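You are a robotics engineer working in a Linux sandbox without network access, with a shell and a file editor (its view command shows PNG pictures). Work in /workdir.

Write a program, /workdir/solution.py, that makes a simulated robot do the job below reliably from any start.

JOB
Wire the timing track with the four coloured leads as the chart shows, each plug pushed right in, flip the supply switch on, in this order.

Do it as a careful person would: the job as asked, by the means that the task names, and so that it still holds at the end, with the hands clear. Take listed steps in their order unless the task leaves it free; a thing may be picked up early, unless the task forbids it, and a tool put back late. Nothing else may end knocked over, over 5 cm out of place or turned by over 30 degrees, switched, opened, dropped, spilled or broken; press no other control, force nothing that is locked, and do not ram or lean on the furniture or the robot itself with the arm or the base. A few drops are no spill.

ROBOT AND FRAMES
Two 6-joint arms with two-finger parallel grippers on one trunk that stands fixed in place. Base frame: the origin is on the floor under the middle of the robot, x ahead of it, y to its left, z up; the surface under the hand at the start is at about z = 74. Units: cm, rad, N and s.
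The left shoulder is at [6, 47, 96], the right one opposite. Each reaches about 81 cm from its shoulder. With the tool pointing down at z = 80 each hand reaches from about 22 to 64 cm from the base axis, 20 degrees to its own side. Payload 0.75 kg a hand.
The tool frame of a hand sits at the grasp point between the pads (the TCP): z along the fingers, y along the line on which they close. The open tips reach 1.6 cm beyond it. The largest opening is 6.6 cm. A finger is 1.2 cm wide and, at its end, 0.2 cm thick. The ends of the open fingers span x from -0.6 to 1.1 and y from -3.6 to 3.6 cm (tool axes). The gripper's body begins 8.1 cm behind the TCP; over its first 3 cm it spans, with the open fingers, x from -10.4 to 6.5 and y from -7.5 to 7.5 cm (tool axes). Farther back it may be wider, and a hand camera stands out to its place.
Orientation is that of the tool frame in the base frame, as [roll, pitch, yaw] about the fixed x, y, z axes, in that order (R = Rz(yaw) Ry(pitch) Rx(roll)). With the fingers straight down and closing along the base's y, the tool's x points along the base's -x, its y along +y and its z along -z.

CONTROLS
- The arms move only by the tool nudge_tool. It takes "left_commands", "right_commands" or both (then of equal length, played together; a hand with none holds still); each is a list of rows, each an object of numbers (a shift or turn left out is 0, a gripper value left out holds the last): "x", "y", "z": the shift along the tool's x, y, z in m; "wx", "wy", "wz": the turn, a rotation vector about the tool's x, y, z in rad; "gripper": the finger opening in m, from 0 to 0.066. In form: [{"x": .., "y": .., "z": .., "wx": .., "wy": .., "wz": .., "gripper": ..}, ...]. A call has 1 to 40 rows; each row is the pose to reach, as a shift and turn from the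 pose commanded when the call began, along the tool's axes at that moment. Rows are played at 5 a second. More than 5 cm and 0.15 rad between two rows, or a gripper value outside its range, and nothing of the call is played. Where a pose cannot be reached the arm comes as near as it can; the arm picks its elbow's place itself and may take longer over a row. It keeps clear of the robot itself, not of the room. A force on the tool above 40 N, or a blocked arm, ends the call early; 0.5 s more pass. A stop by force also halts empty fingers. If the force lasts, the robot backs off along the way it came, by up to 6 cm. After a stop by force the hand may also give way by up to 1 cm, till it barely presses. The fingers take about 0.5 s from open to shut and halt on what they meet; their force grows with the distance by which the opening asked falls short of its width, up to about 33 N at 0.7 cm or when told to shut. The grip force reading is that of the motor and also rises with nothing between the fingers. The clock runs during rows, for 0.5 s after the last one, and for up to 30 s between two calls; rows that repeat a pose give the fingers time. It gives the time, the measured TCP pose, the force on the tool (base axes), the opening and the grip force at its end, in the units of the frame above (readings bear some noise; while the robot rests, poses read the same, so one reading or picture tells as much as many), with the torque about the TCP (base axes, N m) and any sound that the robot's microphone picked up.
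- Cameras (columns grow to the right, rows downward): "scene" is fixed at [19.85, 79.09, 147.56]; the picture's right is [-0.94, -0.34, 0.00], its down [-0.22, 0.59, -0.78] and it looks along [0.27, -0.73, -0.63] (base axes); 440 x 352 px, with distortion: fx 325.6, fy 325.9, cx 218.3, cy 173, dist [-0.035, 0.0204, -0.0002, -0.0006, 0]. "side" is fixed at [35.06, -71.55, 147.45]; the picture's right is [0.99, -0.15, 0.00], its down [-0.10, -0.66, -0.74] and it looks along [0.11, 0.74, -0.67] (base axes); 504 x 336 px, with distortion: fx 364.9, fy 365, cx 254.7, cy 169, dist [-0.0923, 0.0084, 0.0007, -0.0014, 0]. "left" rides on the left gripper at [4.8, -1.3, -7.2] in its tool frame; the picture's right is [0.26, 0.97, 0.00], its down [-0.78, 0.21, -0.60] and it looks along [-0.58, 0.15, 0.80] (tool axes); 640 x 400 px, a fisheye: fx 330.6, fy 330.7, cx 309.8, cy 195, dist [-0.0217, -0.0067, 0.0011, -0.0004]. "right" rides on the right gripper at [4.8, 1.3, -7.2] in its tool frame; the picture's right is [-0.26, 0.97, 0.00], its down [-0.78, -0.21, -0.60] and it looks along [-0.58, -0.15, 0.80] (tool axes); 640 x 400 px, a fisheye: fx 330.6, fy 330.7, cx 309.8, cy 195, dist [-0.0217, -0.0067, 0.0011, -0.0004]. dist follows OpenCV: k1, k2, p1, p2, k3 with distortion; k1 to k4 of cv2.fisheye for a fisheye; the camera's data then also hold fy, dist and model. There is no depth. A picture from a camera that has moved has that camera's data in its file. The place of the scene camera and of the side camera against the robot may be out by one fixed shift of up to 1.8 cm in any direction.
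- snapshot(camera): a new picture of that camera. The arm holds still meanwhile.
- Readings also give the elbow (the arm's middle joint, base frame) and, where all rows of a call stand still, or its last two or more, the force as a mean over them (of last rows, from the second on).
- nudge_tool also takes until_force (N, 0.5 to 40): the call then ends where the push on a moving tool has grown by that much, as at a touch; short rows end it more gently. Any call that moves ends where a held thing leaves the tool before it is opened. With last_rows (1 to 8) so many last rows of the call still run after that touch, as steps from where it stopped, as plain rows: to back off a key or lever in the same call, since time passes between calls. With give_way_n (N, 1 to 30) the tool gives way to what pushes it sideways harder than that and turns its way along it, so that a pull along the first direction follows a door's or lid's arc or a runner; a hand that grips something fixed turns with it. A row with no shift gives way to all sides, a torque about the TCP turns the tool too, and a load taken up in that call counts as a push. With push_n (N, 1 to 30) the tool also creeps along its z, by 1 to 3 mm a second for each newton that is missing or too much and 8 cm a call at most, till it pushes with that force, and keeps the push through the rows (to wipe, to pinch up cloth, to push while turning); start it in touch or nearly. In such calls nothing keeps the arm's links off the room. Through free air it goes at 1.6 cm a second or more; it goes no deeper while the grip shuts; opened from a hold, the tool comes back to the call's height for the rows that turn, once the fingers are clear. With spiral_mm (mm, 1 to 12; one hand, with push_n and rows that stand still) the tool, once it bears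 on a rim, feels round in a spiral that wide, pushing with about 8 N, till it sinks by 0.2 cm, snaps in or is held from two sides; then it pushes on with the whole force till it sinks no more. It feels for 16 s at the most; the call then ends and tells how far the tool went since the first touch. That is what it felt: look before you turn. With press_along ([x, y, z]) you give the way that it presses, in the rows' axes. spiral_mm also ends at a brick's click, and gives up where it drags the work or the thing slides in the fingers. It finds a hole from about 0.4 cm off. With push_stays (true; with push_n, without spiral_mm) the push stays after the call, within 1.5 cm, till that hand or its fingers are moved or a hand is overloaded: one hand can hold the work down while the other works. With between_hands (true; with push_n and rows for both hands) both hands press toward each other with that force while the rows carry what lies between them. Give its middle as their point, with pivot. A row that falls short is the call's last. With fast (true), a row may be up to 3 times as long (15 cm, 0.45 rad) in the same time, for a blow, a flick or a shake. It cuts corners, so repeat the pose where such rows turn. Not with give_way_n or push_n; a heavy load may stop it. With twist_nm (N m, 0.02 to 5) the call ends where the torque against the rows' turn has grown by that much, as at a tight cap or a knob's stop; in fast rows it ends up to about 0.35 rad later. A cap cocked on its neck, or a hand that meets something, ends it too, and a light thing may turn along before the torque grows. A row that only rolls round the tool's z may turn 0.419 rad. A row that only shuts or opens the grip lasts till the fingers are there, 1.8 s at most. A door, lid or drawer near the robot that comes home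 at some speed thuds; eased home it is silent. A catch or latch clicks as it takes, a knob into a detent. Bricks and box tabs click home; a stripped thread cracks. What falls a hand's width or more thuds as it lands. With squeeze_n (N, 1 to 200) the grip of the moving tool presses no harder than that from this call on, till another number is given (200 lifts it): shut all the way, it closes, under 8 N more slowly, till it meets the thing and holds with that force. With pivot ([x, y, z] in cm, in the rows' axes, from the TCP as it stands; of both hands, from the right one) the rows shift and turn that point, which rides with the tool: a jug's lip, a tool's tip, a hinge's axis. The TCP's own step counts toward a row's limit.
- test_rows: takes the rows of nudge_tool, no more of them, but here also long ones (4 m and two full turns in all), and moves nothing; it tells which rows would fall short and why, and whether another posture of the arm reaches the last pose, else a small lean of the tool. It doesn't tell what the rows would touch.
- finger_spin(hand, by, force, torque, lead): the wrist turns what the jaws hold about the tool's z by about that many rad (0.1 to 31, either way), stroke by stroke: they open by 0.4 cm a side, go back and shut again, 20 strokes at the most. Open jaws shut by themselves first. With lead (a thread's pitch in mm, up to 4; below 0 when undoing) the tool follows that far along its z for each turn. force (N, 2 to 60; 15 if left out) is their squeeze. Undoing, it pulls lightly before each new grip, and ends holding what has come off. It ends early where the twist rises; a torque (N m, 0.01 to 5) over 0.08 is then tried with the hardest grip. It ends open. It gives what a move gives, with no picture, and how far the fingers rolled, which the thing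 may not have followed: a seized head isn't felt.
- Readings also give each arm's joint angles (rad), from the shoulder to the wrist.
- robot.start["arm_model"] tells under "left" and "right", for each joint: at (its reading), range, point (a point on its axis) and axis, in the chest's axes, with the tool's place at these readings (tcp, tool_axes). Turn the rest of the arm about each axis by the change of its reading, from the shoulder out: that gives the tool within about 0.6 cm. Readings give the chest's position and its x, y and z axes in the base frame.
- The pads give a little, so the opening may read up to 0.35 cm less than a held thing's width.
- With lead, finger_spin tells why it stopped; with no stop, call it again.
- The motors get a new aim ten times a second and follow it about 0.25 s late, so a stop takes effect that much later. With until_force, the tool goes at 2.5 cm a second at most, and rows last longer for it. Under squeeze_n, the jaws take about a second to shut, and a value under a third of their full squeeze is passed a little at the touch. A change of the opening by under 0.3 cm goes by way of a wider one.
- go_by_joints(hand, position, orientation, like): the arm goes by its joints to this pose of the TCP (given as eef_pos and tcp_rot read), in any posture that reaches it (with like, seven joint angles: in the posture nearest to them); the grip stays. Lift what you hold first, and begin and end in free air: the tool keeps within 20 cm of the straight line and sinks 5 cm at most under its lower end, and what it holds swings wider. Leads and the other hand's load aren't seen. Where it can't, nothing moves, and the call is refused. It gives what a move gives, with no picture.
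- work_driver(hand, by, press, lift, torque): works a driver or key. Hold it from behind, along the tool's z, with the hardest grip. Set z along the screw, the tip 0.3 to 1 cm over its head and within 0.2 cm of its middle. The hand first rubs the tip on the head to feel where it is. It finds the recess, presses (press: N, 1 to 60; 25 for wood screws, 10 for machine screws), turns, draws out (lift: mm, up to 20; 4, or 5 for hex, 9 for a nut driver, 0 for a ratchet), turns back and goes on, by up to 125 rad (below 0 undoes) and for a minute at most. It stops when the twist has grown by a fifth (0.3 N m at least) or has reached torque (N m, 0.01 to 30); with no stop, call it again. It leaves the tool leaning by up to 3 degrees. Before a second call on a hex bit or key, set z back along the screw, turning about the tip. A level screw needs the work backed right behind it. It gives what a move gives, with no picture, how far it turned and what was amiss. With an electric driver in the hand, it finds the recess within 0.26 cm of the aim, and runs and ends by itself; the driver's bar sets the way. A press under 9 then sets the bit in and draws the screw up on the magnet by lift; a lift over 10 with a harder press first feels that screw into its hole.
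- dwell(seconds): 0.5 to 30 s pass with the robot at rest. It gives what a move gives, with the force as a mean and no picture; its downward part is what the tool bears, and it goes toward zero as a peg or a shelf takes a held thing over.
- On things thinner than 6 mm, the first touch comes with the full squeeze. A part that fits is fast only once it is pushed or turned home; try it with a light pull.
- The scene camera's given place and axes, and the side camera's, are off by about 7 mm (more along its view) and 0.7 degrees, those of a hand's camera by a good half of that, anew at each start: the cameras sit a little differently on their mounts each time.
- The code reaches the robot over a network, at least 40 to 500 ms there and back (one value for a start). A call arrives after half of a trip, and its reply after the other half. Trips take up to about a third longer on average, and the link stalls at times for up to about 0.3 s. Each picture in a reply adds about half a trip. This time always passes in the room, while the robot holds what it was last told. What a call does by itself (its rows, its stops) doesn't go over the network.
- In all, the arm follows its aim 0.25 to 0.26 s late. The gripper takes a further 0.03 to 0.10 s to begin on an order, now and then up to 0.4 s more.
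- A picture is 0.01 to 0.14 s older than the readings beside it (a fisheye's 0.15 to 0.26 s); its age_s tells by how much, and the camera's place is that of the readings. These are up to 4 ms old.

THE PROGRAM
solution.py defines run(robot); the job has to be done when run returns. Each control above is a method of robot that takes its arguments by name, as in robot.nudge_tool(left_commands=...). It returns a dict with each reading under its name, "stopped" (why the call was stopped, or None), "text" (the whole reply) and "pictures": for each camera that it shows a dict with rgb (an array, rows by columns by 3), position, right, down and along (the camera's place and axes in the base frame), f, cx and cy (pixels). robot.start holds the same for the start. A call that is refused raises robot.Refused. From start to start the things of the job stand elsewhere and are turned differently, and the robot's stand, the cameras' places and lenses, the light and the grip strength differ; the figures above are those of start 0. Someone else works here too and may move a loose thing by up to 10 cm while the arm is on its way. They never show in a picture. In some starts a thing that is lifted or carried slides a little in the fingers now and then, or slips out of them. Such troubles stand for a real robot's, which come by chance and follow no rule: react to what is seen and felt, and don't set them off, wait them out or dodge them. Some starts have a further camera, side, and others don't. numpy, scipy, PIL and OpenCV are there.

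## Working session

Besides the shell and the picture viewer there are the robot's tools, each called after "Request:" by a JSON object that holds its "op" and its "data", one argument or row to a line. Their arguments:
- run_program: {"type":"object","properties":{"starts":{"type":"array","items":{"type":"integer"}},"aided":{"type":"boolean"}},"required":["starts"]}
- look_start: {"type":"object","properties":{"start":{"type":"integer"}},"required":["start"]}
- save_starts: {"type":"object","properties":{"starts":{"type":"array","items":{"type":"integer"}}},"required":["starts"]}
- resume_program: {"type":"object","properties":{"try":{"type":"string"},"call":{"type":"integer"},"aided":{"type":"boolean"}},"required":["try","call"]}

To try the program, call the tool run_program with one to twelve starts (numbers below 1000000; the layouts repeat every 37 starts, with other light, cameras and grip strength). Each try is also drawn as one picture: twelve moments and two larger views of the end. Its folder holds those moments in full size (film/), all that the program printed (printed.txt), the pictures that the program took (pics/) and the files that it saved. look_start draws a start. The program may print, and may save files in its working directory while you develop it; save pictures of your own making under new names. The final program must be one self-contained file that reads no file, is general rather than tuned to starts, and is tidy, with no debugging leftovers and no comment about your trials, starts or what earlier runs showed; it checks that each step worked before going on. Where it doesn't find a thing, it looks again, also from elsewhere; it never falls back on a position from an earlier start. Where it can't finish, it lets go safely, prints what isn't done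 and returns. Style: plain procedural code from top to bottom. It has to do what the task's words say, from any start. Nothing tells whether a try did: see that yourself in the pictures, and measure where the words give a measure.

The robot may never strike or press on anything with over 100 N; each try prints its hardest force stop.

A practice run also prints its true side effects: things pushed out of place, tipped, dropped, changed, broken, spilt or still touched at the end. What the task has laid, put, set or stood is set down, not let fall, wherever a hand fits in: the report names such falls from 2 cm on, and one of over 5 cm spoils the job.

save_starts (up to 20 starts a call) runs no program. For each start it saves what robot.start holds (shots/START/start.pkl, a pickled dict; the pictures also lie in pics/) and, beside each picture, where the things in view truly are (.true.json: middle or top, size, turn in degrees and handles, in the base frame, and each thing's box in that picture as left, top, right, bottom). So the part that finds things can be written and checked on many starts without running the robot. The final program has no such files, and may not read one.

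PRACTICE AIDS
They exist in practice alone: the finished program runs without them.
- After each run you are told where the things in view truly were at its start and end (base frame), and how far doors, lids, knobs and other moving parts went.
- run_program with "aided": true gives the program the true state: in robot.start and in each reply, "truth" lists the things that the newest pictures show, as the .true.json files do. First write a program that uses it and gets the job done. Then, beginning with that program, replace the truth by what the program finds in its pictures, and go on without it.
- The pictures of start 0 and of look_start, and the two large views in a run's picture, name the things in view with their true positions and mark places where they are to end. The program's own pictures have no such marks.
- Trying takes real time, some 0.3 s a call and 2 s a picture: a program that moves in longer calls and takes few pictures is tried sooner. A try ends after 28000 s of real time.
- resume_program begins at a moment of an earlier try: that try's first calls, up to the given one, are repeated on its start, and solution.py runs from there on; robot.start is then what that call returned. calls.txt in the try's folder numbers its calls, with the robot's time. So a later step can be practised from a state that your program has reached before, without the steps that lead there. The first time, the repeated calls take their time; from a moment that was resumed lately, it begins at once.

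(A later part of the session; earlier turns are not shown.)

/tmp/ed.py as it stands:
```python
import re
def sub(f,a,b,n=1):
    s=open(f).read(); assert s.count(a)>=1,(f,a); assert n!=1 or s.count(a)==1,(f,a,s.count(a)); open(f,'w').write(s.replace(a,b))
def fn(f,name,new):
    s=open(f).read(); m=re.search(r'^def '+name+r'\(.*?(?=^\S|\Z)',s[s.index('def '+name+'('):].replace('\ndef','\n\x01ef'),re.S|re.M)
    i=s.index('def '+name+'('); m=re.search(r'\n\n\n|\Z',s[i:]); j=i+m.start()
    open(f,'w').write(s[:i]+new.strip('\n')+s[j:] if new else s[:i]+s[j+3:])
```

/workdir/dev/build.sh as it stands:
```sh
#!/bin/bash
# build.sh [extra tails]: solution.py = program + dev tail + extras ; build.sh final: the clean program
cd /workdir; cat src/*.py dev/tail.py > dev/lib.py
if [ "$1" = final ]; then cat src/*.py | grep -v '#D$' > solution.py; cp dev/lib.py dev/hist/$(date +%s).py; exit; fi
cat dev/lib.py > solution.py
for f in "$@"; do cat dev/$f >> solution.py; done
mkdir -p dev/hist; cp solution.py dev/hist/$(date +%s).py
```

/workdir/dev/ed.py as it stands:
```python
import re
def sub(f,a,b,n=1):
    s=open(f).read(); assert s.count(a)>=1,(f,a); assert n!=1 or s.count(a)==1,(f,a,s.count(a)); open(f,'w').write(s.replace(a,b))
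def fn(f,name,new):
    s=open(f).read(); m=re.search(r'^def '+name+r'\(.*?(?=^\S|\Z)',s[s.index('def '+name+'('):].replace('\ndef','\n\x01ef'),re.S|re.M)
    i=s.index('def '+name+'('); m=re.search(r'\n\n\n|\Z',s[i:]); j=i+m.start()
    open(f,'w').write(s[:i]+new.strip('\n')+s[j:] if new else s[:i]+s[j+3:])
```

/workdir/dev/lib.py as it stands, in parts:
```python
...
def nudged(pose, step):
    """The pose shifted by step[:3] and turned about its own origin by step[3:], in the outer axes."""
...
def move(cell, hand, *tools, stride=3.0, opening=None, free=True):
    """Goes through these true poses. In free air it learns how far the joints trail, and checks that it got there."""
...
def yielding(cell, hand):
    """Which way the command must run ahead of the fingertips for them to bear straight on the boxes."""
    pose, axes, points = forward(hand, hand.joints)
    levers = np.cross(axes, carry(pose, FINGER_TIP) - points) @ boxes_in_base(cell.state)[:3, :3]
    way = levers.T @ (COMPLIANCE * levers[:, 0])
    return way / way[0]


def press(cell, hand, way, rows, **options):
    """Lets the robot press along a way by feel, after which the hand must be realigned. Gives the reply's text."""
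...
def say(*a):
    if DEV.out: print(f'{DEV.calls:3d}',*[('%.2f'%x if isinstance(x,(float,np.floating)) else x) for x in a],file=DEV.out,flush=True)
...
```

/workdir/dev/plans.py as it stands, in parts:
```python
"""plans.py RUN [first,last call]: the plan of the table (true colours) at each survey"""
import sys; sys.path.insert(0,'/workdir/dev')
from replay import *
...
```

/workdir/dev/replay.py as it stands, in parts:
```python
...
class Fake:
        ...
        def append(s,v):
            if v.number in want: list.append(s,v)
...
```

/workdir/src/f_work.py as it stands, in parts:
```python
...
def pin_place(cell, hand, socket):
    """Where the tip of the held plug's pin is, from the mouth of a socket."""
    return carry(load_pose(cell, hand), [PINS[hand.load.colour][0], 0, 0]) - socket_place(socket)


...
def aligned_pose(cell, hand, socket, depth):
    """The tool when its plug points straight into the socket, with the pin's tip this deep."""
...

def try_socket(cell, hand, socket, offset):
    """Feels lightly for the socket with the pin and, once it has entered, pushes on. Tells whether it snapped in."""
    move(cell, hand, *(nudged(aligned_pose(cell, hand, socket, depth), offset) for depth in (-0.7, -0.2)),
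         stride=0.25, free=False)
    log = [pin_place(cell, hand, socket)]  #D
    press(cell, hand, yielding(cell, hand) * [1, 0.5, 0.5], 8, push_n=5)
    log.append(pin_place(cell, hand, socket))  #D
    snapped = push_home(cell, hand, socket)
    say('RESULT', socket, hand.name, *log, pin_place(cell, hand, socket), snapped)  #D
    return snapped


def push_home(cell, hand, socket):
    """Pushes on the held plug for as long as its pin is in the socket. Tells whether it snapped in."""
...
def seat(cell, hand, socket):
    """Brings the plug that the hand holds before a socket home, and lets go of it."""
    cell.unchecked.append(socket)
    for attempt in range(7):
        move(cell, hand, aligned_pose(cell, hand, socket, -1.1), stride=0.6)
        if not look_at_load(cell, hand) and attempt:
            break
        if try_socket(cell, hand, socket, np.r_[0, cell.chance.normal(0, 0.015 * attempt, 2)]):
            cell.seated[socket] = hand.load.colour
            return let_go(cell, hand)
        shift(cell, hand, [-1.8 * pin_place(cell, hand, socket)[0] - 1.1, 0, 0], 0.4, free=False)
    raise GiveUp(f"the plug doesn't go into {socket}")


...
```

Request:
{"op": "run_program", "data": {
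  "starts": [177,184,150,156,179,181,151,155,159,163,175,178]
}}

```text
start 177: the program ran to its end; ended at 712 s after 443 calls; force stops 0; side effects: none; picture: runs/031_start177/film.png
truly, at the start (base frame, cm): yellow lead middle [21.2, 7.4, 74.2]; yellow plug middle [20.6, 32.6, 74.6], turned 1.0 degrees; yellow plug middle [21.9, -17.9, 74.6], turned 1.0 degrees; black lead middle [40.3, -4.1, 74.2]; black plug middle [43.9, 20.6, 74.6], turned -7.0 degrees; black plug middle [37.6, -29.0, 74.6], turned -8.0 degrees; red lead middle [45.3, 8.0, 74.2]; red plug middle [43.3, 33.1, 74.6], turned 4.0 degrees; red plug middle [47.0, -17.2, 74.6], turned 4.0 degrees; green lead middle [40.8, -0.5, 74.3]; green plug middle [38.2, 24.2, 74.6], turned 2.0 degrees; green plug middle [43.2, -25.3, 74.6], turned -2.0 degrees; supply switch middle [54.1, -13.0, 81.5], turned to -12.0 degrees (shut -12.0, open 12.0); playmat middle [53.5, -43.3, 76.0], its own corners [[46.8, -34.4, 74.5], [45.1, -51.7, 74.5], [57.9, -49.3, 74.5], [58.8, -34.4, 74.5]], 27% lying open
truly, at the end (base frame, cm): yellow lead middle [36.8, 17.0, 76.2]; yellow plug middle [50.2, 26.5, 78.0], turned -90.0 degrees; yellow plug middle [48.7, 5.6, 78.0], turned -86.0 degrees; black lead middle [35.9, -7.3, 75.5]; black plug middle [48.5, 0.8, 78.0], turned -88.0 degrees; black plug middle [48.4, -13.1, 78.0], turned 94.0 degrees; red lead middle [40.8, -8.9, 76.2]; red plug middle [48.7, 10.4, 78.0], turned -89.0 degrees; red plug middle [50.2, -27.5, 78.0], turned 90.0 degrees; green lead middle [37.0, 26.5, 76.1]; green plug middle [50.2, 38.0, 78.0], turned 91.0 degrees; green plug middle [48.7, 15.2, 78.0], turned -90.0 degrees; supply switch middle [53.9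, -13.0, 81.5], turned to 12.0 degrees (shut -12.0, open 12.0); playmat middle [53.5, -43.3, 76.0], its own corners [[46.8, -34.4, 74.5], [45.1, -51.7, 74.5], [57.9, -49.3, 74.5], [58.8, -34.4, 74.5]], 27% lying open; mat tray middle [53.5, -43.5, 75.7], turned -90.0 degrees
truly, parts that move: supply switch turns from -12 (shut) to 12 (open) degrees: -12 at the start, -12 to 12 on the way, 12 at the end

start 184: the program ran to its end; ended at 498 s after 316 calls; force stops 0; side effects: none; picture: runs/031_start184/film.png
truly, at the start (base frame, cm): yellow lead middle [21.4, -4.0, 74.2]; yellow plug middle [20.5, 21.2, 74.6], turned 2.0 degrees; yellow plug middle [22.3, -29.2, 74.6], turned 2.0 degrees; black lead middle [36.3, -5.9, 74.7]; black plug middle [40.6, 17.8, 74.6], turned 151.0 degrees; black plug middle [35.8, -30.6, 74.6], turned 173.0 degrees; red lead middle [31.4, 1.7, 74.2]; red plug middle [33.7, 26.8, 74.6], turned -5.0 degrees; red plug middle [29.0, -23.4, 74.6], turned -5.0 degrees; green lead middle [43.1, 8.0, 74.2]; green plug middle [48.3, 32.4, 74.6], turned -6.0 degrees; green plug middle [37.1, -16.3, 74.6], turned -8.0 degrees; supply switch middle [54.1, -13.0, 81.5], turned to -12.0 degrees (shut -12.0, open 12.0)
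truly, at the end (base frame, cm): yellow lead middle [36.9, 16.7, 75.9]; yellow plug middle [50.2, 26.5, 78.0], turned -91.0 degrees; yellow plug middle [48.7, 5.6, 78.0], turned 90.0 degrees; black lead middle [35.8, -6.8, 76.0]; black plug middle [48.5, 0.8, 78.0], turned 89.0 degrees; black plug middle [48.5, -13.0, 78.0], turned -91.0 degrees; red lead middle [40.6, -9.1, 77.3]; red plug middle [48.7, 10.4, 78.0], turned -89.0 degrees; red plug middle [50.2, -27.5, 78.0], turned 89.0 degrees; green lead middle [37.1, 26.5, 75.8]; green plug middle [50.2, 38.0, 78.0], turned -90.0 degrees; green plug middle [48.7, 15.2, 78.0], turned 89.0 degrees; supply switch middle [53.9, -13.0, 81.5], turned to 12.0 degrees (shut -12.0, open 12.0); playmat middle [53.5, -43.3, 76.0], its own corners [[46.8, -34.4, 74.5], [45.1, -51.7, 74.5], [57.9, -49.3, 74.5], [58.8, -34.4, 74.5]], 27% lying open; mat tray middle [53.5, -43.5, 75.7], turned -90.0 degrees
truly, parts that move: supply switch turns from -12 (shut) to 12 (open) degrees: -12 at the start, -12 to 12 on the way, 12 at the end

start 150: the program ran to its end; ended at 673 s after 380 calls; force stops 0; side effects: none; picture: runs/031_start150/film.png
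truly, at the start (base frame, cm): yellow lead middle [21.4, 6.4, 74.2]; yellow plug middle [21.5, 31.6, 74.6], turned 0.0 degrees; yellow plug middle [21.3, -18.9, 74.6], turned 0.0 degrees; black lead middle [28.1, 15.4, 74.2]; black plug middle [27.7, 40.4, 74.6], turned 1.0 degrees; black plug middle [28.5, -9.7, 74.6], turned 1.0 degrees; red lead middle [34.5, -5.1, 74.2]; red plug middle [33.0, 20.1, 74.6], turned 3.0 degrees; red plug middle [35.9, -30.3, 74.6], turned 3.0 degrees; green lead middle [45.2, 7.5, 74.2]; green plug middle [46.1, 32.8, 74.6], turned -2.0 degrees; green plug middle [44.3, -17.7, 74.6], turned -2.0 degrees; supply switch middle [54.1, -13.0, 81.5], turned to -12.0 degrees (shut -12.0, open 12.0)
truly, at the end (base frame, cm): yellow lead middle [36.9, 16.9, 75.8]; yellow plug middle [50.2, 26.5, 78.0], turned -90.0 degrees; yellow plug middle [48.7, 5.7, 78.0], turned 89.0 degrees; black lead middle [36.0, -4.4, 75.8]; black plug middle [48.5, 0.8, 78.0], turned -90.0 degrees; black plug middle [48.5, -13.0, 78.0], turned 90.0 degrees; red lead middle [41.2, -8.9, 75.8]; red plug middle [48.7, 10.4, 78.0], turned -91.0 degrees; red plug middle [50.2, -27.5, 78.0], turned 90.0 degrees; green lead middle [37.1, 26.9, 75.8]; green plug middle [50.2, 38.0, 78.0], turned -90.0 degrees; green plug middle [48.7, 15.2, 78.0], turned 90.0 degrees; supply switch middle [54.0, -13.0, 81.5], turned to 12.0 degrees (shut -12.0, open 12.0); playmat middle [53.5, -43.3, 76.0], its own corners [[46.8, -34.4, 74.5], [45.2, -51.7, 74.5], [57.9, -49.3, 74.5], [58.9, -34.4, 74.5]], 27% lying open; mat tray middle [53.5, -43.5, 75.7], turned -90.0 degrees
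truly, parts that move: supply switch turns from -12 (shut) to 12 (open) degrees: -12 at the start, -12 to 12 on the way, 12 at the end

start 156: the program ran to its end; ended at 594 s after 313 calls; force stops 0; side effects: none; picture: runs/031_start156/film.png
truly, at the start (base frame, cm): yellow lead middle [21.6, -1.7, 74.2]; yellow plug middle [21.7, 23.5, 74.6], turned 0.0 degrees; yellow plug middle [21.5, -27.0, 74.6], turned 0.0 degrees; black lead middle [26.7, -3.4, 74.2]; black plug middle [27.1, 21.6, 74.6], turned -1.0 degrees; black plug middle [26.3, -28.5, 74.6], turned -1.0 degrees; red lead middle [45.5, -8.8, 74.2]; red plug middle [45.2, 16.4, 74.6], turned 1.0 degrees; red plug middle [45.7, -34.1, 74.6], turned 1.0 degrees; green lead middle [35.7, 3.9, 74.2]; green plug middle [32.6, 29.0, 74.6], turned 7.0 degrees; green plug middle [38.9, -21.1, 74.6], turned 7.0 degrees; supply switch middle [54.1, -18.0, 81.5], turned to -12.0 degrees (shut -12.0, open 12.0); playmat middle [53.5, -48.3, 76.0], its own corners [[46.8, -39.4, 74.5], [45.1, -56.7, 74.5], [57.9, -54.3, 74.5], [58.8, -39.4, 74.5]], 27% lying open; mat tray middle [53.5, -48.5, 75.7], turned -90.0 degrees
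truly, at the end (base frame, cm): yellow lead middle [36.9, 11.7, 75.8]; yellow plug middle [50.2, 21.5, 78.0], turned -90.0 degrees; yellow plug middle [48.7, 0.6, 78.0], turned -88.0 degrees; black lead middle [35.6, -11.4, 76.1]; black plug middle [48.4, -4.1, 78.1], turned -93.0 degrees; black plug middle [48.5, -18.0, 78.0], turned 87.0 degrees; red lead middle [41.2, -14.0, 75.8]; red plug middle [48.7, 5.4, 78.0], turned -90.0 degrees; red plug middle [50.2, -32.5, 78.0], turned 90.0 degrees; green lead middle [37.1, 22.0, 75.8]; green plug middle [50.2, 33.0, 78.0], turned -90.0 degrees; green plug middle [48.7, 10.2, 78.0], turned 89.0 degrees; supply switch middle [53.9, -18.0, 81.5], turned to 12.0 degrees (shut -12.0, open 12.0); playmat middle [53.5, -48.3, 76.0], its own corners [[46.8, -39.4, 74.5], [45.1, -56.7, 74.5], [57.9, -54.3, 74.5], [58.8, -39.4, 74.5]], 27% lying open; mat tray middle [53.5, -48.5, 75.7], turned -90.0 degrees
truly, parts that move: supply switch turns from -12 (shut) to 12 (open) degrees: -12 at the start, -12 to 12 on the way, 12 at the end

start 179: the program ran to its end; ended at 442 s after 303 calls; force stops 0; side effects: none; picture: runs/031_start179/film.png
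truly, at the start (base frame, cm): yellow lead middle [21.6, -0.9, 74.2]; yellow plug middle [21.9, 24.3, 74.6], turned -1.0 degrees; yellow plug middle [21.2, -26.2, 74.6], turned -1.0 degrees; black lead middle [38.0, 11.4, 74.2]; black plug middle [32.0, 35.7, 74.6], turned 14.0 degrees; black plug middle [44.1, -12.9, 74.6], turned 14.0 degrees; red lead middle [28.7, -2.7, 74.2]; red plug middle [27.4, 22.5, 74.6], turned 3.0 degrees; red plug middle [30.1, -27.9, 74.6], turned 3.0 degrees; green lead middle [37.1, 8.3, 74.2]; green plug middle [35.9, 33.5, 74.6], turned 3.0 degrees; green plug middle [38.2, -16.9, 74.6], turned 3.0 degrees; supply switch middle [54.1, -13.0, 81.5], turned to -12.0 degrees (shut -12.0, open 12.0)
truly, at the end (base frame, cm): yellow lead middle [36.9, 16.8, 76.0]; yellow plug middle [50.2, 26.5, 78.0], turned -90.0 degrees; yellow plug middle [48.7, 5.6, 78.0], turned 91.0 degrees; black lead middle [35.8, -6.0, 75.5]; black plug middle [48.5, 0.8, 78.0], turned -91.0 degrees; black plug middle [48.5, -13.0, 78.0], turned 92.0 degrees; red lead middle [40.7, -9.0, 76.8]; red plug middle [48.7, 10.4, 78.0], turned -90.0 degrees; red plug middle [50.2, -27.5, 78.0], turned 90.0 degrees; green lead middle [37.1, 27.0, 75.8]; green plug middle [50.2, 38.0, 78.0], turned -90.0 degrees; green plug middle [48.7, 15.2, 78.0], turned 89.0 degrees; supply switch middle [53.9, -13.0, 81.5], turned to 12.0 degrees (shut -12.0, open 12.0); playmat middle [53.5, -43.3, 76.0], its own corners [[46.8, -34.4, 74.5], [45.1, -51.7, 74.5], [57.9, -49.3, 74.5], [58.8, -34.4, 74.5]], 27% lying open; mat tray middle [53.5, -43.5, 75.7], turned -90.0 degrees
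truly, parts that move: supply switch turns from -12 (shut) to 12 (open) degrees: -12 at the start, -12 to 12 on the way, 12 at the end

start 181: the program ran to its end; ended at 705 s after 436 calls; force stops 0; side effects: none; picture: runs/031_start181/film.png
truly, at the start (base frame, cm): yellow lead middle [21.7, 7.9, 74.2]; yellow plug middle [22.0, 33.2, 74.6], turned -1.0 degrees; yellow plug middle [21.4, -17.3, 74.6], turned -1.0 degrees; black lead middle [32.8, 13.6, 74.3]; black plug middle [35.3, 38.4, 74.6], turned -8.0 degrees; black plug middle [31.4, -11.1, 74.6], turned 4.0 degrees; red lead middle [32.5, 2.2, 74.3]; red plug middle [36.3, 27.0, 74.6], turned -10.0 degrees; red plug middle [29.2, -22.7, 74.6], turned -9.0 degrees; green lead middle [42.3, -0.4, 74.2]; green plug middle [47.7, 24.3, 74.6], turned -12.0 degrees; green plug middle [36.9, -25.0, 74.6], turned -12.0 degrees; supply switch middle [54.1, -13.0, 81.5], turned to -12.0 degrees (shut -12.0, open 12.0)
truly, at the end (base frame, cm): yellow lead middle [36.9, 16.8, 76.0]; yellow plug middle [50.2, 26.5, 78.0], turned -90.0 degrees; yellow plug middle [48.7, 5.7, 78.0], turned 89.0 degrees; black lead middle [36.0, -6.4, 76.0]; black plug middle [48.5, 0.9, 78.0], turned 88.0 degrees; black plug middle [48.5, -13.0, 78.0], turned -89.0 degrees; red lead middle [40.8, -8.7, 76.4]; red plug middle [48.7, 10.4, 78.0], turned -90.0 degrees; red plug middle [50.1, -27.5, 78.0], turned 90.0 degrees; green lead middle [38.0, 28.4, 75.8]; green plug middle [50.2, 38.0, 78.0], turned -89.0 degrees; green plug middle [48.7, 15.2, 78.0], turned 89.0 degrees; supply switch middle [54.0, -13.0, 81.5], turned to 12.0 degrees (shut -12.0, open 12.0); playmat middle [53.5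, -43.3, 76.0], its own corners [[46.8, -34.4, 74.5], [45.2, -51.7, 74.5], [57.9, -49.3, 74.5], [58.9, -34.4, 74.5]], 27% lying open; mat tray middle [53.5, -43.5, 75.7], turned -90.0 degrees
truly, parts that move: supply switch turns from -12 (shut) to 12 (open) degrees: -12 at the start, -12 to 12 on the way, 12 at the end

start 151: the program ran to its end; ended at 651 s after 371 calls; force stops 0; side effects: none; picture: runs/031_start151/film.png
truly, at the start (base frame, cm): yellow lead middle [24.3, -5.5, 74.2]; yellow plug middle [27.1, 19.6, 74.6], turned -13.0 degrees; yellow plug middle [22.1, -30.7, 74.6], turned -6.0 degrees; black lead middle [27.8, 4.4, 74.2]; black plug middle [28.4, 29.4, 74.6], turned -2.0 degrees; black plug middle [26.9, -20.6, 74.6], turned -2.0 degrees; red lead middle [40.4, -2.8, 74.4]; red plug middle [42.7, 22.3, 74.8], turned -48.0 degrees; red plug middle [38.7, -28.0, 74.6], turned -3.0 degrees; green lead middle [44.3, 5.9, 74.2]; green plug middle [39.2, 30.5, 74.6], turned 13.0 degrees; green plug middle [48.0, -18.8, 74.6], turned 10.0 degrees; supply switch middle [54.1, -13.0, 81.5], turned to -12.0 degrees (shut -12.0, open 12.0)
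truly, at the end (base frame, cm): yellow lead middle [37.1, 17.4, 75.8]; yellow plug middle [50.2, 26.5, 78.0], turned -90.0 degrees; yellow plug middle [48.7, 5.6, 78.0], turned 91.0 degrees; black lead middle [35.7, -6.2, 76.0]; black plug middle [48.5, 0.9, 78.0], turned -93.0 degrees; black plug middle [48.5, -13.0, 78.1], turned 87.0 degrees; red lead middle [41.1, -8.7, 75.7]; red plug middle [48.7, 10.4, 78.0], turned -90.0 degrees; red plug middle [50.2, -27.5, 78.0], turned 90.0 degrees; green lead middle [38.7, 29.5, 76.0]; green plug middle [50.1, 38.0, 78.0], turned -89.0 degrees; green plug middle [48.7, 15.2, 78.0], turned 89.0 degrees; supply switch middle [53.9, -13.0, 81.5], turned to 12.0 degrees (shut -12.0, open 12.0); playmat middle [53.5, -43.3, 76.0], its own corners [[46.8, -34.4, 74.5], [45.1, -51.7, 74.5], [57.9, -49.3, 74.5], [58.8, -34.4, 74.5]], 27% lying open; mat tray middle [53.5, -43.5, 75.7], turned -90.0 degrees
truly, parts that move: supply switch turns from -12 (shut) to 12 (open) degrees: -12 at the start, -12 to 12 on the way, 12 at the end

start 155: the program ran to its end; ended at 560 s after 346 calls; force stops 0; side effects: none; picture: runs/031_start155/film.png
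truly, at the start (base frame, cm): yellow lead middle [29.6, 15.0, 74.3]; yellow plug middle [34.0, 39.9, 74.6], turned -12.0 degrees; yellow plug middle [24.4, -9.7, 74.6], turned -22.0 degrees; black lead middle [25.6, -1.1, 74.2]; black plug middle [22.4, 23.3, 74.6], turned 2.0 degrees; black plug middle [28.9, -25.5, 74.6], turned 2.0 degrees; red lead middle [40.0, -2.1, 74.2]; red plug middle [44.4, 22.7, 74.6], turned -9.0 degrees; red plug middle [35.7, -27.0, 74.6], turned -10.0 degrees; green lead middle [38.7, 5.6, 74.9]; green plug middle [34.3, 30.4, 74.6], turned 10.0 degrees; green plug middle [43.8, -19.1, 74.6], turned -166.0 degrees; supply switch middle [54.1, -13.0, 81.5], turned to -12.0 degrees (shut -12.0, open 12.0); playmat middle [53.5, -43.3, 76.0], its own corners [[46.8, -34.4, 74.5], [45.1, -51.7, 74.5], [57.9, -49.3, 74.5], [58.8, -34.4, 74.5]], 27% lying open
truly, at the end (base frame, cm): yellow lead middle [37.5, 18.8, 75.9]; yellow plug middle [50.2, 26.5, 78.0], turned -91.0 degrees; yellow plug middle [48.7, 5.6, 78.0], turned 88.0 degrees; black lead middle [35.7, -6.4, 76.0]; black plug middle [48.5, 0.9, 78.0], turned -92.0 degrees; black plug middle [48.5, -13.0, 78.0], turned 90.0 degrees; red lead middle [41.1, -8.9, 75.7]; red plug middle [48.7, 10.4, 78.0], turned -90.0 degrees; red plug middle [50.2, -27.5, 78.0], turned 90.0 degrees; green lead middle [37.3, 25.1, 75.9]; green plug middle [50.1, 38.0, 78.0], turned -89.0 degrees; green plug middle [48.7, 15.2, 78.0], turned 90.0 degrees; supply switch middle [53.9, -13.0, 81.5], turned to 12.0 degrees (shut -12.0, open 12.0); playmat middle [53.5, -43.3, 76.0], its own corners [[46.8, -34.4, 74.5], [45.1, -51.7, 74.5], [57.9, -49.3, 74.5], [58.8, -34.4, 74.5]], 27%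 lying open; mat tray middle [53.5, -43.5, 75.7], turned -90.0 degrees
truly, parts that move: supply switch turns from -12 (shut) to 12 (open) degrees: -12 at the start, -12 to 12 on the way, 12 at the end

start 159: the program ran to its end; ended at 481 s after 302 calls; force stops 0; side effects: none; picture: runs/031_start159/film.png
truly, at the start (base frame, cm): yellow lead middle [24.0, -9.7, 74.3]; yellow plug middle [27.0, 15.0, 74.6], turned -2.0 degrees; yellow plug middle [23.6, -34.7, 74.6], turned 0.0 degrees; black lead middle [25.8, -5.8, 74.2]; black plug middle [22.2, 18.8, 74.6], turned 5.0 degrees; black plug middle [29.2, -30.4, 74.6], turned 6.0 degrees; red lead middle [34.4, -14.6, 74.2]; red plug middle [33.6, 10.6, 74.6], turned 2.0 degrees; red plug middle [35.2, -39.8, 74.6], turned 2.0 degrees; green lead middle [42.0, -9.6, 74.2]; green plug middle [42.0, 15.7, 74.6], turned 0.0 degrees; green plug middle [42.1, -34.8, 74.6], turned 0.0 degrees; supply switch middle [54.1, -23.0, 81.5], turned to -12.0 degrees (shut -12.0, open 12.0)
truly, at the end (base frame, cm): yellow lead middle [36.9, 6.1, 75.7]; yellow plug middle [50.1, 16.5, 78.0], turned -90.0 degrees; yellow plug middle [48.7, -4.4, 78.0], turned 94.0 degrees; black lead middle [37.0, -12.3, 75.7]; black plug middle [48.5, -9.1, 77.9], turned -90.0 degrees; black plug middle [48.5, -23.0, 78.0], turned 94.0 degrees; red lead middle [41.1, -19.0, 75.7]; red plug middle [48.7, 0.4, 78.0], turned -84.0 degrees; red plug middle [50.3, -37.5, 78.0], turned 90.0 degrees; green lead middle [37.1, 16.9, 75.7]; green plug middle [50.2, 28.0, 78.0], turned -89.0 degrees; green plug middle [48.7, 5.2, 78.0], turned -99.0 degrees; supply switch middle [54.0, -23.0, 81.5],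 turned to 12.0 degrees (shut -12.0, open 12.0); playmat middle [53.5, -53.3, 76.0], its own corners [[46.8, -44.4, 74.5], [45.2, -61.7, 74.5], [57.9, -59.3, 74.5], [58.9, -44.4, 74.5]], 27% lying open; mat tray middle [53.5, -53.5, 75.7], turned -90.0 degrees
truly, parts that move: supply switch turns from -12 (shut) to 12 (open) degrees: -12 at the start, -12 to 12 on the way, 12 at the end

start 163: the program ran to its end; ended at 564 s after 344 calls; force stops 0; side effects: none; picture: runs/031_start163/film.png
truly, at the start (base frame, cm): yellow lead middle [23.3, 7.2, 74.2]; yellow plug middle [24.0, 32.4, 74.6], turned -1.0 degrees; yellow plug middle [22.7, -18.1, 74.6], turned -1.0 degrees; black lead middle [32.0, 8.7, 74.2]; black plug middle [34.1, 33.7, 74.6], turned -5.0 degrees; black plug middle [29.9, -16.2, 74.6], turned -5.0 degrees; red lead middle [38.8, -9.1, 74.2]; red plug middle [34.0, 15.5, 74.6], turned 9.0 degrees; red plug middle [42.2, -33.9, 74.6], turned 2.0 degrees; green lead middle [40.8, -4.4, 74.3]; green plug middle [42.6, 20.6, 74.6], turned -7.0 degrees; green plug middle [36.9, -29.0, 74.6], turned -10.0 degrees; supply switch middle [54.1, -18.0, 81.5], turned to -12.0 degrees (shut -12.0, open 12.0)
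truly, at the end (base frame, cm): yellow lead middle [36.9, 11.8, 75.9]; yellow plug middle [50.2, 21.5, 78.0], turned -90.0 degrees; yellow plug middle [48.7, 0.6, 78.0], turned -90.0 degrees; black lead middle [35.5, -11.3, 76.0]; black plug middle [48.5, -4.2, 78.0], turned -90.0 degrees; black plug middle [48.4, -18.0, 78.1], turned 86.0 degrees; red lead middle [41.2, -13.9, 75.7]; red plug middle [48.7, 5.4, 78.0], turned -90.0 degrees; red plug middle [50.2, -32.5, 78.0], turned 90.0 degrees; green lead middle [39.0, 25.1, 75.5]; green plug middle [50.1, 33.0, 78.0], turned -90.0 degrees; green plug middle [48.7, 10.2, 78.0], turned 89.0 degrees; supply switch middle [53.9, -18.0, 81.5], turned to 12.0 degrees (shut -12.0, open 12.0); playmat middle [53.5, -48.3, 76.0], its own corners [[46.8, -39.4, 74.5], [45.1, -56.7, 74.5], [57.9, -54.3, 74.5], [58.8, -39.4, 74.5]], 27% lying open; mat tray middle [53.5, -48.5, 75.7], turned -90.0 degrees
truly, parts that move: supply switch turns from -12 (shut) to 12 (open) degrees: -12 at the start, -12 to 12 on the way, 12 at the end

start 175: the program ran to its end; ended at 683 s after 440 calls; force stops 0; side effects: none; picture: runs/031_start175/film.png
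truly, at the start (base frame, cm): yellow lead middle [23.1, 11.1, 74.2]; yellow plug middle [23.9, 36.3, 74.6], turned -2.0 degrees; yellow plug middle [22.3, -14.1, 74.6], turned -2.0 degrees; black lead middle [37.9, 13.1, 74.2]; black plug middle [32.3, 37.0, 74.6], turned 7.0 degrees; black plug middle [41.3, -10.9, 74.6], turned -3.0 degrees; red lead middle [39.5, -6.0, 74.3]; red plug middle [44.4, 18.6, 74.6], turned -29.0 degrees; red plug middle [39.8, -31.3, 74.6], turned 3.0 degrees; green lead middle [47.8, 4.2, 74.2]; green plug middle [49.9, 29.4, 74.6], turned -5.0 degrees; green plug middle [45.9, -20.9, 74.6], turned -5.0 degrees; supply switch middle [54.1, -13.0, 81.5], turned to -12.0 degrees (shut -12.0, open 12.0)
truly, at the end (base frame, cm): yellow lead middle [36.9, 16.8, 75.8]; yellow plug middle [50.2, 26.5, 78.0], turned -90.0 degrees; yellow plug middle [48.7, 5.6, 78.0], turned 88.0 degrees; black lead middle [35.8, -4.9, 75.6]; black plug middle [48.5, 0.9, 78.0], turned -92.0 degrees; black plug middle [48.5, -13.0, 78.0], turned 89.0 degrees; red lead middle [40.8, -8.9, 76.5]; red plug middle [48.7, 10.4, 78.0], turned -89.0 degrees; red plug middle [50.2, -27.5, 78.0], turned 90.0 degrees; green lead middle [37.1, 27.2, 75.7]; green plug middle [50.2, 38.0, 78.0], turned -90.0 degrees; green plug middle [48.6, 15.2, 78.0], turned 90.0 degrees; supply switch middle [53.9, -13.0, 81.5], turned to 12.0 degrees (shut -12.0, open 12.0); playmat middle [53.5, -43.3, 76.0], its own corners [[46.8, -34.4, 74.5], [45.1, -51.7, 74.5], [57.9, -49.3, 74.5], [58.8, -34.4, 74.5]], 27% lying open; mat tray middle [53.5, -43.5, 75.7], turned -90.0 degrees
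truly, parts that move: supply switch turns from -12 (shut) to 12 (open) degrees: -12 at the start, -12 to 12 on the way, 12 at the end

start 178: the program ran to its end; ended at 640 s after 339 calls; force stops 0; side effects: none; picture: runs/031_start178/film.png
truly, at the start (base frame, cm): yellow lead middle [23.2, 8.9, 74.2]; yellow plug middle [22.8, 34.1, 74.6], turned 1.0 degrees; yellow plug middle [23.7, -16.3, 74.6], turned 1.0 degrees; black lead middle [32.7, 12.9, 74.2]; black plug middle [34.8, 37.8, 74.6], turned -5.0 degrees; black plug middle [30.7, -12.0, 74.6], turned -5.0 degrees; red lead middle [39.1, -4.9, 74.2]; red plug middle [34.3, 19.7, 74.6], turned 4.0 degrees; red plug middle [44.8, -29.3, 74.6], turned 8.0 degrees; green lead middle [38.6, -5.2, 74.3]; green plug middle [38.3, 20.1, 74.6], turned 3.0 degrees; green plug middle [39.3, -30.4, 74.6], turned 1.0 degrees; supply switch middle [54.1, -13.0, 81.5], turned to -12.0 degrees (shut -12.0, open 12.0)
truly, at the end (base frame, cm): yellow lead middle [36.9, 16.6, 75.8]; yellow plug middle [50.2, 26.5, 78.0], turned -90.0 degrees; yellow plug middle [48.6, 5.6, 78.0], turned -92.0 degrees; black lead middle [35.6, -5.9, 75.8]; black plug middle [48.5, 0.8, 78.0], turned -91.0 degrees; black plug middle [48.5, -13.0, 78.0], turned 88.0 degrees; red lead middle [41.1, -8.9, 75.7]; red plug middle [48.7, 10.4, 78.0], turned -91.0 degrees; red plug middle [50.1, -27.5, 78.0], turned 90.0 degrees; green lead middle [37.6, 27.9, 75.8]; green plug middle [50.2, 38.0, 78.0], turned -90.0 degrees; green plug middle [48.7, 15.2, 78.0], turned 90.0 degrees; supply switch middle [53.9, -13.0, 81.5], turned to 12.0 degrees (shut -12.0, open 12.0); playmat middle [53.5, -43.3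, 76.0], its own corners [[46.8, -34.4, 74.5], [45.1, -51.7, 74.5], [57.9, -49.3, 74.5], [58.8, -34.4, 74.5]], 27% lying open; mat tray middle [53.5, -43.5, 75.7], turned -90.0 degrees
truly, parts that move: supply switch turns from -12 (shut) to 12 (open) degrees: -12 at the start, -12 to 12 on the way, 12 at the end
```

```bash
cd /workdir; dev/ss 031
cp -r src dev/src_v031
```

```text
== 031_start150 22:START.l 50:FINISH.r 80:1.l 109:2.l 146:DC OUT.r 
    161 RESULT DC OUT right [-0.31 0.1 0.25] [0.28 0.2 0.19] [0.27 0.27 0.17] False
 
    167 RESULT DC OUT right [-0.25 0.11 0.25] [0.24 0.19 0.14] [0.21 0.27 0.14] False
 
    173 RESULT DC OUT right [-0.36 0.06 0.22] [0.23 0.1 0.23] [0.2 0.14 0.23] False
 
    179 RESULT DC OUT right [-0.3 0.2 0.11] [0.22 0.24 0.03] [0.2 0.33 0.05] False
 198:DC IN.l 226:SPLIT.l 259:3/lay.r 280:3/pull.l 302:3/pull.l 328:3.l 380 END real 570 cpu 31 sim 672.80
== 031_start151 22:START.l 50:FINISH.r 79:1/pull.l 99:1/pull.l 119:1/pull.l 
    128 SETBACK the left fingers don't hold just what they should
 138:2/pull.l 157:1.l 185:2.l 216:DC OUT.r 245:DC IN.l 274:SPLIT.l 304:3/pull.l 324:3.l 371 END real 591 cpu 33 sim 651.10
== 031_start155 24:FINISH.r 53:START/pull.l 74:START.l 104:2.l 132:1/pull.l 152:1.l 180:SPLIT.l 209:3/pull.l 228:3.l 256:DC OUT.r 
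    274 RESULT DC OUT right [-0.22 0.15 0.21] [0.12 0.22 0.12] [0.07 0.2 0.16] False
 295:DC IN.l 346 END real 534 cpu 31 sim 559.50
== 031_start156 22:FINISH.r 50:START.l 78:2.l 107:1/pull.l 127:1.l 156:DC OUT.r 184:DC IN.l 214:SPLIT/lay.l 236:SPLIT.l 265:3.r 313 END real 512 cpu 34 sim 594.20
== 031_start159 22:START.l 51:FINISH.r 80:1.r 
    95 RESULT 1 right [-0.33 -0. -0.28] [0.13 0.25 -0.49] [0.01 0.16 -0.6] False
 
    101 RESULT 1 right [-0.38 -0.05 -0.27] [0.23 0.11 -0.19] [0.2 0.09 -0.15] False
 
    107 RESULT 1 right [-0.39 -0.02 -0.28] [0.13 0.09 -0.46] [0.13 0.02 -0.46] False
 
    113 RESULT 1 right [-0.3 0.08 -0.29] [0.23 0.15 -0.27] [0.15 0.16 -0.28] False
 135:2.r 164:DC OUT.r 194:DC IN.l 
    211 RESULT DC IN left [-0.31 -0.02 0.09] [0.46 0.02 -0.06] [1.24 -0.23 -0.33] True
 224:SPLIT.l 252:3.r 302 END real 478 cpu 32 sim 480.60
== 031_start163 22:START.l 50:FINISH.r 
    66 RESULT FINISH right [-0.06 0.15 0.11] [0.08 0.17 0.11] [0.06 0.19 0.09] False
 85:1/pull.l 104:1/pull.l 125:1.l 154:2/pull.l 175:2.l 206:DC OUT.r 235:DC IN.l 265:SPLIT.l 294:3.r 344 END real 515 cpu 32 sim 563.50
== 031_start175 22:START.l 
    25 SETBACK the lead doesn't lie as it did
 34:START/pull.l 58:START.l 89:FINISH.r 120:1/pull.l 142:1/pull.l 162:1/pull.l 182:1.l 213:2/pull.r 232:DC OUT.r 261:2.l 
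    279 RESULT 2 left [-0.33 0.02 -0.19] [0.24 -0.04 -0.17] [0.24 -0.01 -0.17] False
 
    285 RESULT 2 left [-0.26 0.11 -0.25] [0.24 -0.03 -0.16] [0.23 -0. -0.16] False
 
    291 RESULT 2 left [-0.24 0.02 -0.19] [0.14 -0.01 -0.17] [0.13 0.01 -0.18] False
 310:DC IN/pull.l 332:DC IN.l 361:SPLIT.l 393:3.l 440 END real 649 cpu 38 sim 683.00
== 031_start177 22:FINISH.r 52:DC OUT.r 83:2/pull.r 103:2/pull.r 125:2/pull.r 144:2/lay.r 164:2.l 192:DC IN.r 
    208 RESULT DC IN right [-0.37 0.03 -0.11] [0.48 0.02 -0.12] [1.15 0.14 -0.29] True
 221:START.l 250:1/pull.l 270:1.l 298:SPLIT.l 330:3/lay.r 353:3/pull.l 373:3/pull.l 392:3.l 
    409 RESULT 3 left [-0.29 0.08 -0.14] [0.69 0.06 -0.19] [1.74 0.01 -0.49] True
 443 END real 666 cpu 40 sim 712.40
== 031_start178 22:FINISH.r 53:START.l 83:2/pull.l 102:2.l 130:1/pull.l 149:1.l 179:DC OUT.r 208:DC IN/pull.l 229:DC IN.l 257:SPLIT.l 287:3.r 339 END real 564 cpu 32 sim 639.40
== 031_start179 22:DC OUT.r 51:START.l 80:DC IN.l 111:1/pull.l 131:1.l 162:FINISH.r 191:2.l 222:SPLIT.l 252:3.l 303 END real 443 cpu 31 sim 442.30
== 031_start181 22:START.l 51:DC OUT/pull.r 70:DC OUT.r 99:1/pull.l 119:1/pull.l 138:1/pull.l 158:1.l 186:DC IN/pull.l 206:DC IN.l 235:FINISH.r 264:2/pull.l 284:2.l 313:SPLIT.l 344:3/lay.r 368:3/pull.l 388:3.l 436 END real 654 cpu 39 sim 704.50
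== 031_start184 22:START.l 52:DC OUT.r 81:1.l 110:DC IN/pull.l 130:DC IN.l 
    146 RESULT DC IN left [-0.32 0.08 -0.17] [0.51 0.04 -0.13] [1.18 -0.06 -0.28] True
 158:FINISH.r 188:2.l 216:SPLIT/lay.l 237:SPLIT.l 268:3.l 316 END real 487 cpu 28 sim 497.70
```

```bash
cd /workdir; dev/tr 031_start150 155 186 'mv|RES' | cut -c1-120 | head -24; dev/tr 031_start159 89 120 'mv|RES|load' | cut -c1-130 | head -20
```

```text
155 mv r 22 tip [-5.79 -0.07 5.55] yaw -0 err [-0.01 -0.12 0.49] F [-6. -8. 1.] w 1.09 
157 mv r 6 tip [-4.14 0.11 3.84] yaw 0 err [-0.21 0.07 0.13] F [-7. -7. 4.] w 1.09 
159 mv r 6 tip [-3.14 0.14 3.96] yaw 0 err [-0.11 0.1 0.24] F [-7. -6. 2.] w 1.09 
160 mv r 8 tip [-2.55 0.21 3.94] yaw 1 err [0.51 0.17 0.22] F [-14. -8. 4.] w 1.09 {'push_n': 5} 
161 mv r 0 tip [-2.57 0.29 3.91] yaw 1 err [0.49 0.25 0.19] F [5. 5. -3.] w 1.09 BY JOINTS 
161 RESULT DC OUT right [-0.31 0.1 0.25] [0.28 0.2 0.19] [0.27 0.27 0.17] False
162 mv r 5 tip [-4.34 0.34 3.91] yaw 1 err [-0.19 0.06 -0.01] F [8. 9. -4.] w 1.09 
163 mv r 2 tip [-4.17 0.09 3.65] yaw 1 err [-0.23 0.05 -0.07] F [-1. 0. 3.] w 1.09 
165 mv r 6 tip [-3.06 0.16 3.95] yaw -0 err [-0.05 0.13 0.25] F [-8. -6. 3.] w 1.08 
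166 mv r 8 tip [-2.56 0.21 3.87] yaw 1 err [0.47 0.18 0.17] F [-13. -8. 3.] w 1.08 {'push_n': 5} 
167 mv r 0 tip [-2.59 0.29 3.87] yaw 1 err [0.44 0.26 0.17] F [6. 4. -2.] w 1.08 BY JOINTS 
167 RESULT DC OUT right [-0.25 0.11 0.25] [0.24 0.19 0.14] [0.21 0.27 0.14] False
168 mv r 5 tip [-4.1 0.17 3.82] yaw 1 err [-0.03 -0.12 -0.06] F [7. 5. -4.] w 1.08 
169 mv r 2 tip [-4.16 0.07 3.61] yaw 0 err [-0.25 0.02 -0.09] F [2. 2. 2.] w 1.08 
171 mv r 6 tip [-3.15 0.08 3.9] yaw 0 err [-0.16 0.06 0.2] F [-6. -7. 2.] w 1.08 
172 mv r 8 tip [-2.57 0.11 3.94] yaw 1 err [0.46 0.09 0.24] F [-12. -8. 3.] w 1.08 {'push_n': 5} 
173 mv r 0 tip [-2.6 0.15 3.94] yaw 1 err [0.43 0.13 0.24] F [5. 5. -3.] w 1.08 BY JOINTS 
173 RESULT DC OUT right [-0.36 0.06 0.22] [0.23 0.1 0.23] [0.2 0.14 0.23] False
174 mv r 5 tip [-4.21 0.15 3.98] yaw 1 err [-0.15 -0. 0.04] F [8. 8. -5.] w 1.08 
175 mv r 2 tip [-3.89 0.06 3.91] yaw 0 err [-0.01 0.01 0.23] F [-2. -2. 3.] w 1.08 
177 mv r 5 tip [-3.09 0.24 3.78] yaw -0 err [-0.11 0.16 0.08] F [-7. -7. 2.] w 1.08 
178 mv r 8 tip [-2.57 0.25 3.75] yaw 1 err [0.44 0.17 0.04] F [-14. -10. 2.] w 1.08 {'push_n': 5} 
179 mv r 0 tip [-2.59 0.34 3.76] yaw 1 err [0.42 0.26 0.05] F [4. 4. -1.] w 1.08 BY JOINTS 
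179 RESULT DC OUT right [-0.3 0.2 0.11] [0.22 0.24 0.03] [0.2 0.33 0.05] False
 89 mv r 24 tip [-5.75 28.06 4.96] yaw -11 err [0.02 -0.37 -0.17] F [-9. -9. 3.] w 1.08 
 90 load [1.23 -0.03 -1.84] ypr [-0.5 21.7 -1.] 0.97 at [-3.65 27.83 5.12] ypr [-0.1 1.1 30.6]
 91 mv r 4 tip [-4.45 28.3 3.53] yaw -11 err [-0.23 -0.09 -0.17] F [-8. -10. 3.] w 1.08 
 92 load [1.21 -0.03 -1.82] ypr [-0.3 22. -3.9] 0.93 at [-2.75 28.08 3.85] ypr [0.5 0.5 27.2]
 93 mv r 6 tip [-3.41 28.4 3.42] yaw -11 err [-0.12 -0. -0.25] F [-6. -5. 3.] w 1.08 
 94 mv r 8 tip [-2.96 28.6 3.24] yaw -10 err [0.34 0.24 -0.41] F [-16. -12. 5.] w 1.08 {'push_n': 5} 
 95 mv r 0 tip [-3.08 28.5 3.14] yaw -10 err [0.23 0.15 -0.5] F [-6. -8. -0.] w 1.08 BY JOINTS 
 95 RESULT 1 right [-0.33 -0. -0.28] [0.13 0.25 -0.49] [0.01 0.16 -0.6] False
 96 mv r 4 tip [-4.05 28.4 3.14] yaw -10 err [0.15 -0.09 0.] F [11. 10. -6.] w 1.08 
 97 mv r 2 tip [-4.02 28.3 3.73] yaw -11 err [0.16 -0.1 0.05] F [9. 10. -6.] w 1.08 
 98 load [1.21 -0.02 -1.81] ypr [-0.4 22. -3.9] 0.95 at [-2.41 28.14 4.03] ypr [-0. 0.4 26.3]
 99 mv r 5 tip [-3.45 28.36 3.39] yaw -11 err [-0.17 -0.04 -0.27] F [-10. -10. 3.] w 1.08 
100 mv r 8 tip [-2.85 28.47 3.5] yaw -10 err [0.43 0.11 -0.13] F [-16. -14. 5.] w 1.08 {'push_n': 5} 
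101 mv r 0 tip [-2.88 28.44 3.54] yaw -10 err [0.4 0.09 -0.09] F [-4. -5. 1.] w 1.08 BY JOINTS 
101 RESULT 1 right [-0.38 -0.05 -0.27] [0.23 0.11 -0.19] [0.2 0.09 -0.15] False
102 mv r 5 tip [-4.24 28.35 3.55] yaw -10 err [0.09 -0.07 0.01] F [11. 13. -4.] w 1.08 
103 mv r 2 tip [-4.15 28.33 3.56] yaw -11 err [0.02 -0.07 -0.1] F [12. 11. -6.] w 1.08 
104 load [1.22 -0.03 -1.81] ypr [-0.4 21.5 -2.8] 0.97 at [-2.38 28.12 3.88] ypr [-0.3 -0.7 26.3]
105 mv r 5 tip [-3.48 28.37 3.4] yaw -10 err [-0.18 -0. -0.27] F [-11. -11. 3.] w 1.08 
106 mv r 8 tip [-2.97 28.44 3.25] yaw -9 err [0.34 0.11 -0.4] F [-15. -12. 5.] w 1.08 {'push_n': 5} 
```

View /workdir/runs/031_start159/film.png

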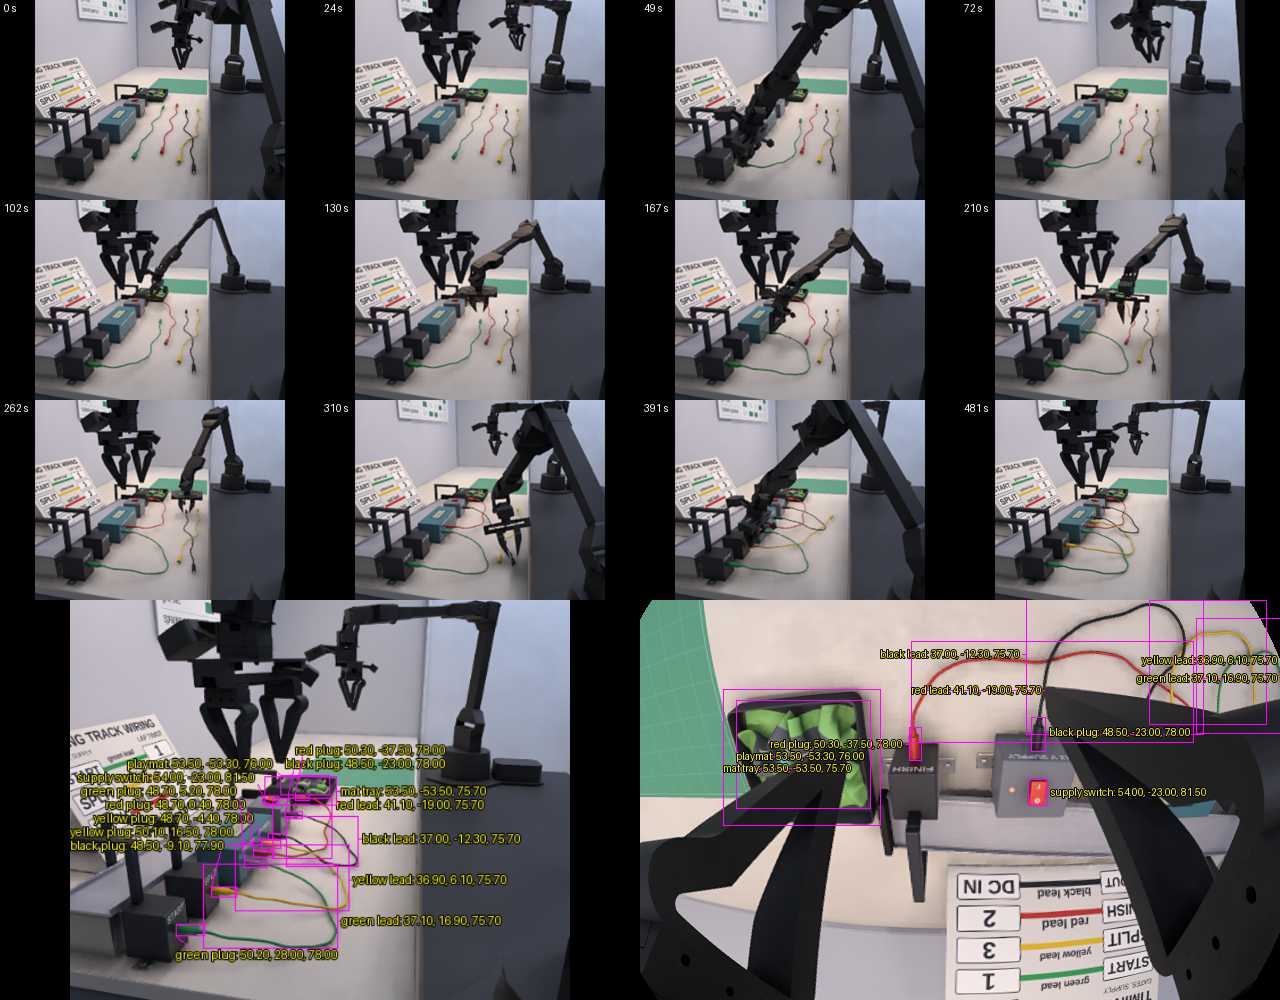

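```bash
cd /workdir/src; python3 - <<'E'
import sys; sys.path.insert(0,'/workdir/dev')
from ed import *
fn('f_work.py','try_socket','''def line_up(cell, hand, socket, aside):
    """Brings the pin's tip just before the socket, this far aside. Each run starts from behind, for like friction."""
    offset = aside
    for _ in range(4):
        move(cell, hand, *(nudged(aligned_pose(cell, hand, socket, depth), offset) for depth in (-0.85, -0.2)),
             stride=0.25, free=False)
        miss = (pin_place(cell, hand, socket) - aside) * [0, 1, 1]
        say('line', miss)  #D
        if norm(miss) < 0.14:
            return
        offset = offset - 0.6 * miss


def try_socket(cell, hand, socket):
    """Feels lightly for the socket with the pin and, once it has entered, pushes on. Tells whether it snapped in."""
    log = [pin_place(cell, hand, socket)]  #D
    press(cell, hand, yielding(cell, hand) * [1, 0.5, 0.5], 8, push_n=5)
    log.append(pin_place(cell, hand, socket))  #D
    snapped = push_home(cell, hand, socket)
    say('RESULT', socket, hand.name, *log, pin_place(cell, hand, socket), snapped)  #D
    return snapped''')
sub('f_work.py','''        if try_socket(cell, hand, socket, np.r_[0, cell.chance.normal(0, 0.015 * attempt, 2)]):
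''','''        line_up(cell, hand, socket, np.r_[0, cell.chance.normal(0, 0.02 * attempt, 2)])
        if try_socket(cell, hand, socket):
''')
E
cd ..; dev/build.sh; python3 dev/plans.py 031_start150 "259,328"; dev/tr 031_start150 259 328 'STEP|plug '
```

```text
s/031_start150/solution.py", line 1716, in run
    try: (globals().get('main') or inner)(Recorder(robot))
         ~~~~~~~~~~~~~~~~~~~~~~~~~~~~~~~~^^^^^^^^^^^^^^^^^
  File "/workdir/runs/031_start150/solution.py", line 1673, in run
    wire(cell)
    ~~~~^^^^^^
  File "/workdir/runs/031_start150/solution.py", line 1626, in wire
    step = choose_step(cell, order)
  File "/workdir/dev/plans.py", line 15, in choose
    for p in plugs: cv2.circle(im,Q(m.carry(p.pose,[2,0,0])),2,(0,120,255),-1)
                                            ^^^^^^
AttributeError: 'str' object has no attribute 'pose'

259 plug yellow [-27.89 -0.14 0.59] ypr [-109.5 0.1 -4.6] 1.18 crowd 0.00
259 STEP 3 lay_aside right [0.35 -0.3 0. 2.3 0.] [-15. 5.03 0.] ypr [-75. 0. 0.]
280 plug yellow [-14.7 3.54 0.59] ypr [-74. -0.1 1.2] 1.20 crowd 0.00
280 STEP 3 pull_clear left [-19.42 20.5 0.2] ypr [-79.7 0. 0.] [0.1 0. 0. 2. 0.08] [-19.42 36.5 0.2] ypr [-79.7 0. 0.]
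302 plug yellow [-16.18 14.81 0.59] ypr [-52.2 -0.1 3.1] 1.20 crowd 0.14
302 STEP 3 pull_clear left [-23.18 23.12 0.2] ypr [-55.1 0. 0.] [0.1 0. 0. 2. 0.08] [-23.18 29.12 0.2] ypr [-55.1 0. 0.]
328 plug yellow [-19.11 19.27 0.59] ypr [-59.6 -0. 2.8] 1.17 crowd 0.00
328 STEP 3 plug_in left [0.35 0. 0. 2.7 0.] 3 -0.0Traceback (most recent call last):
  File "/workdir/dev/plans.py", line 24, in <module>
    mont(ims,min(len(ims),1950//ims[0].shape[1]),'/workdir/view/b.png',lab)
                                ~~~^^^
IndexError: list index out of range
```

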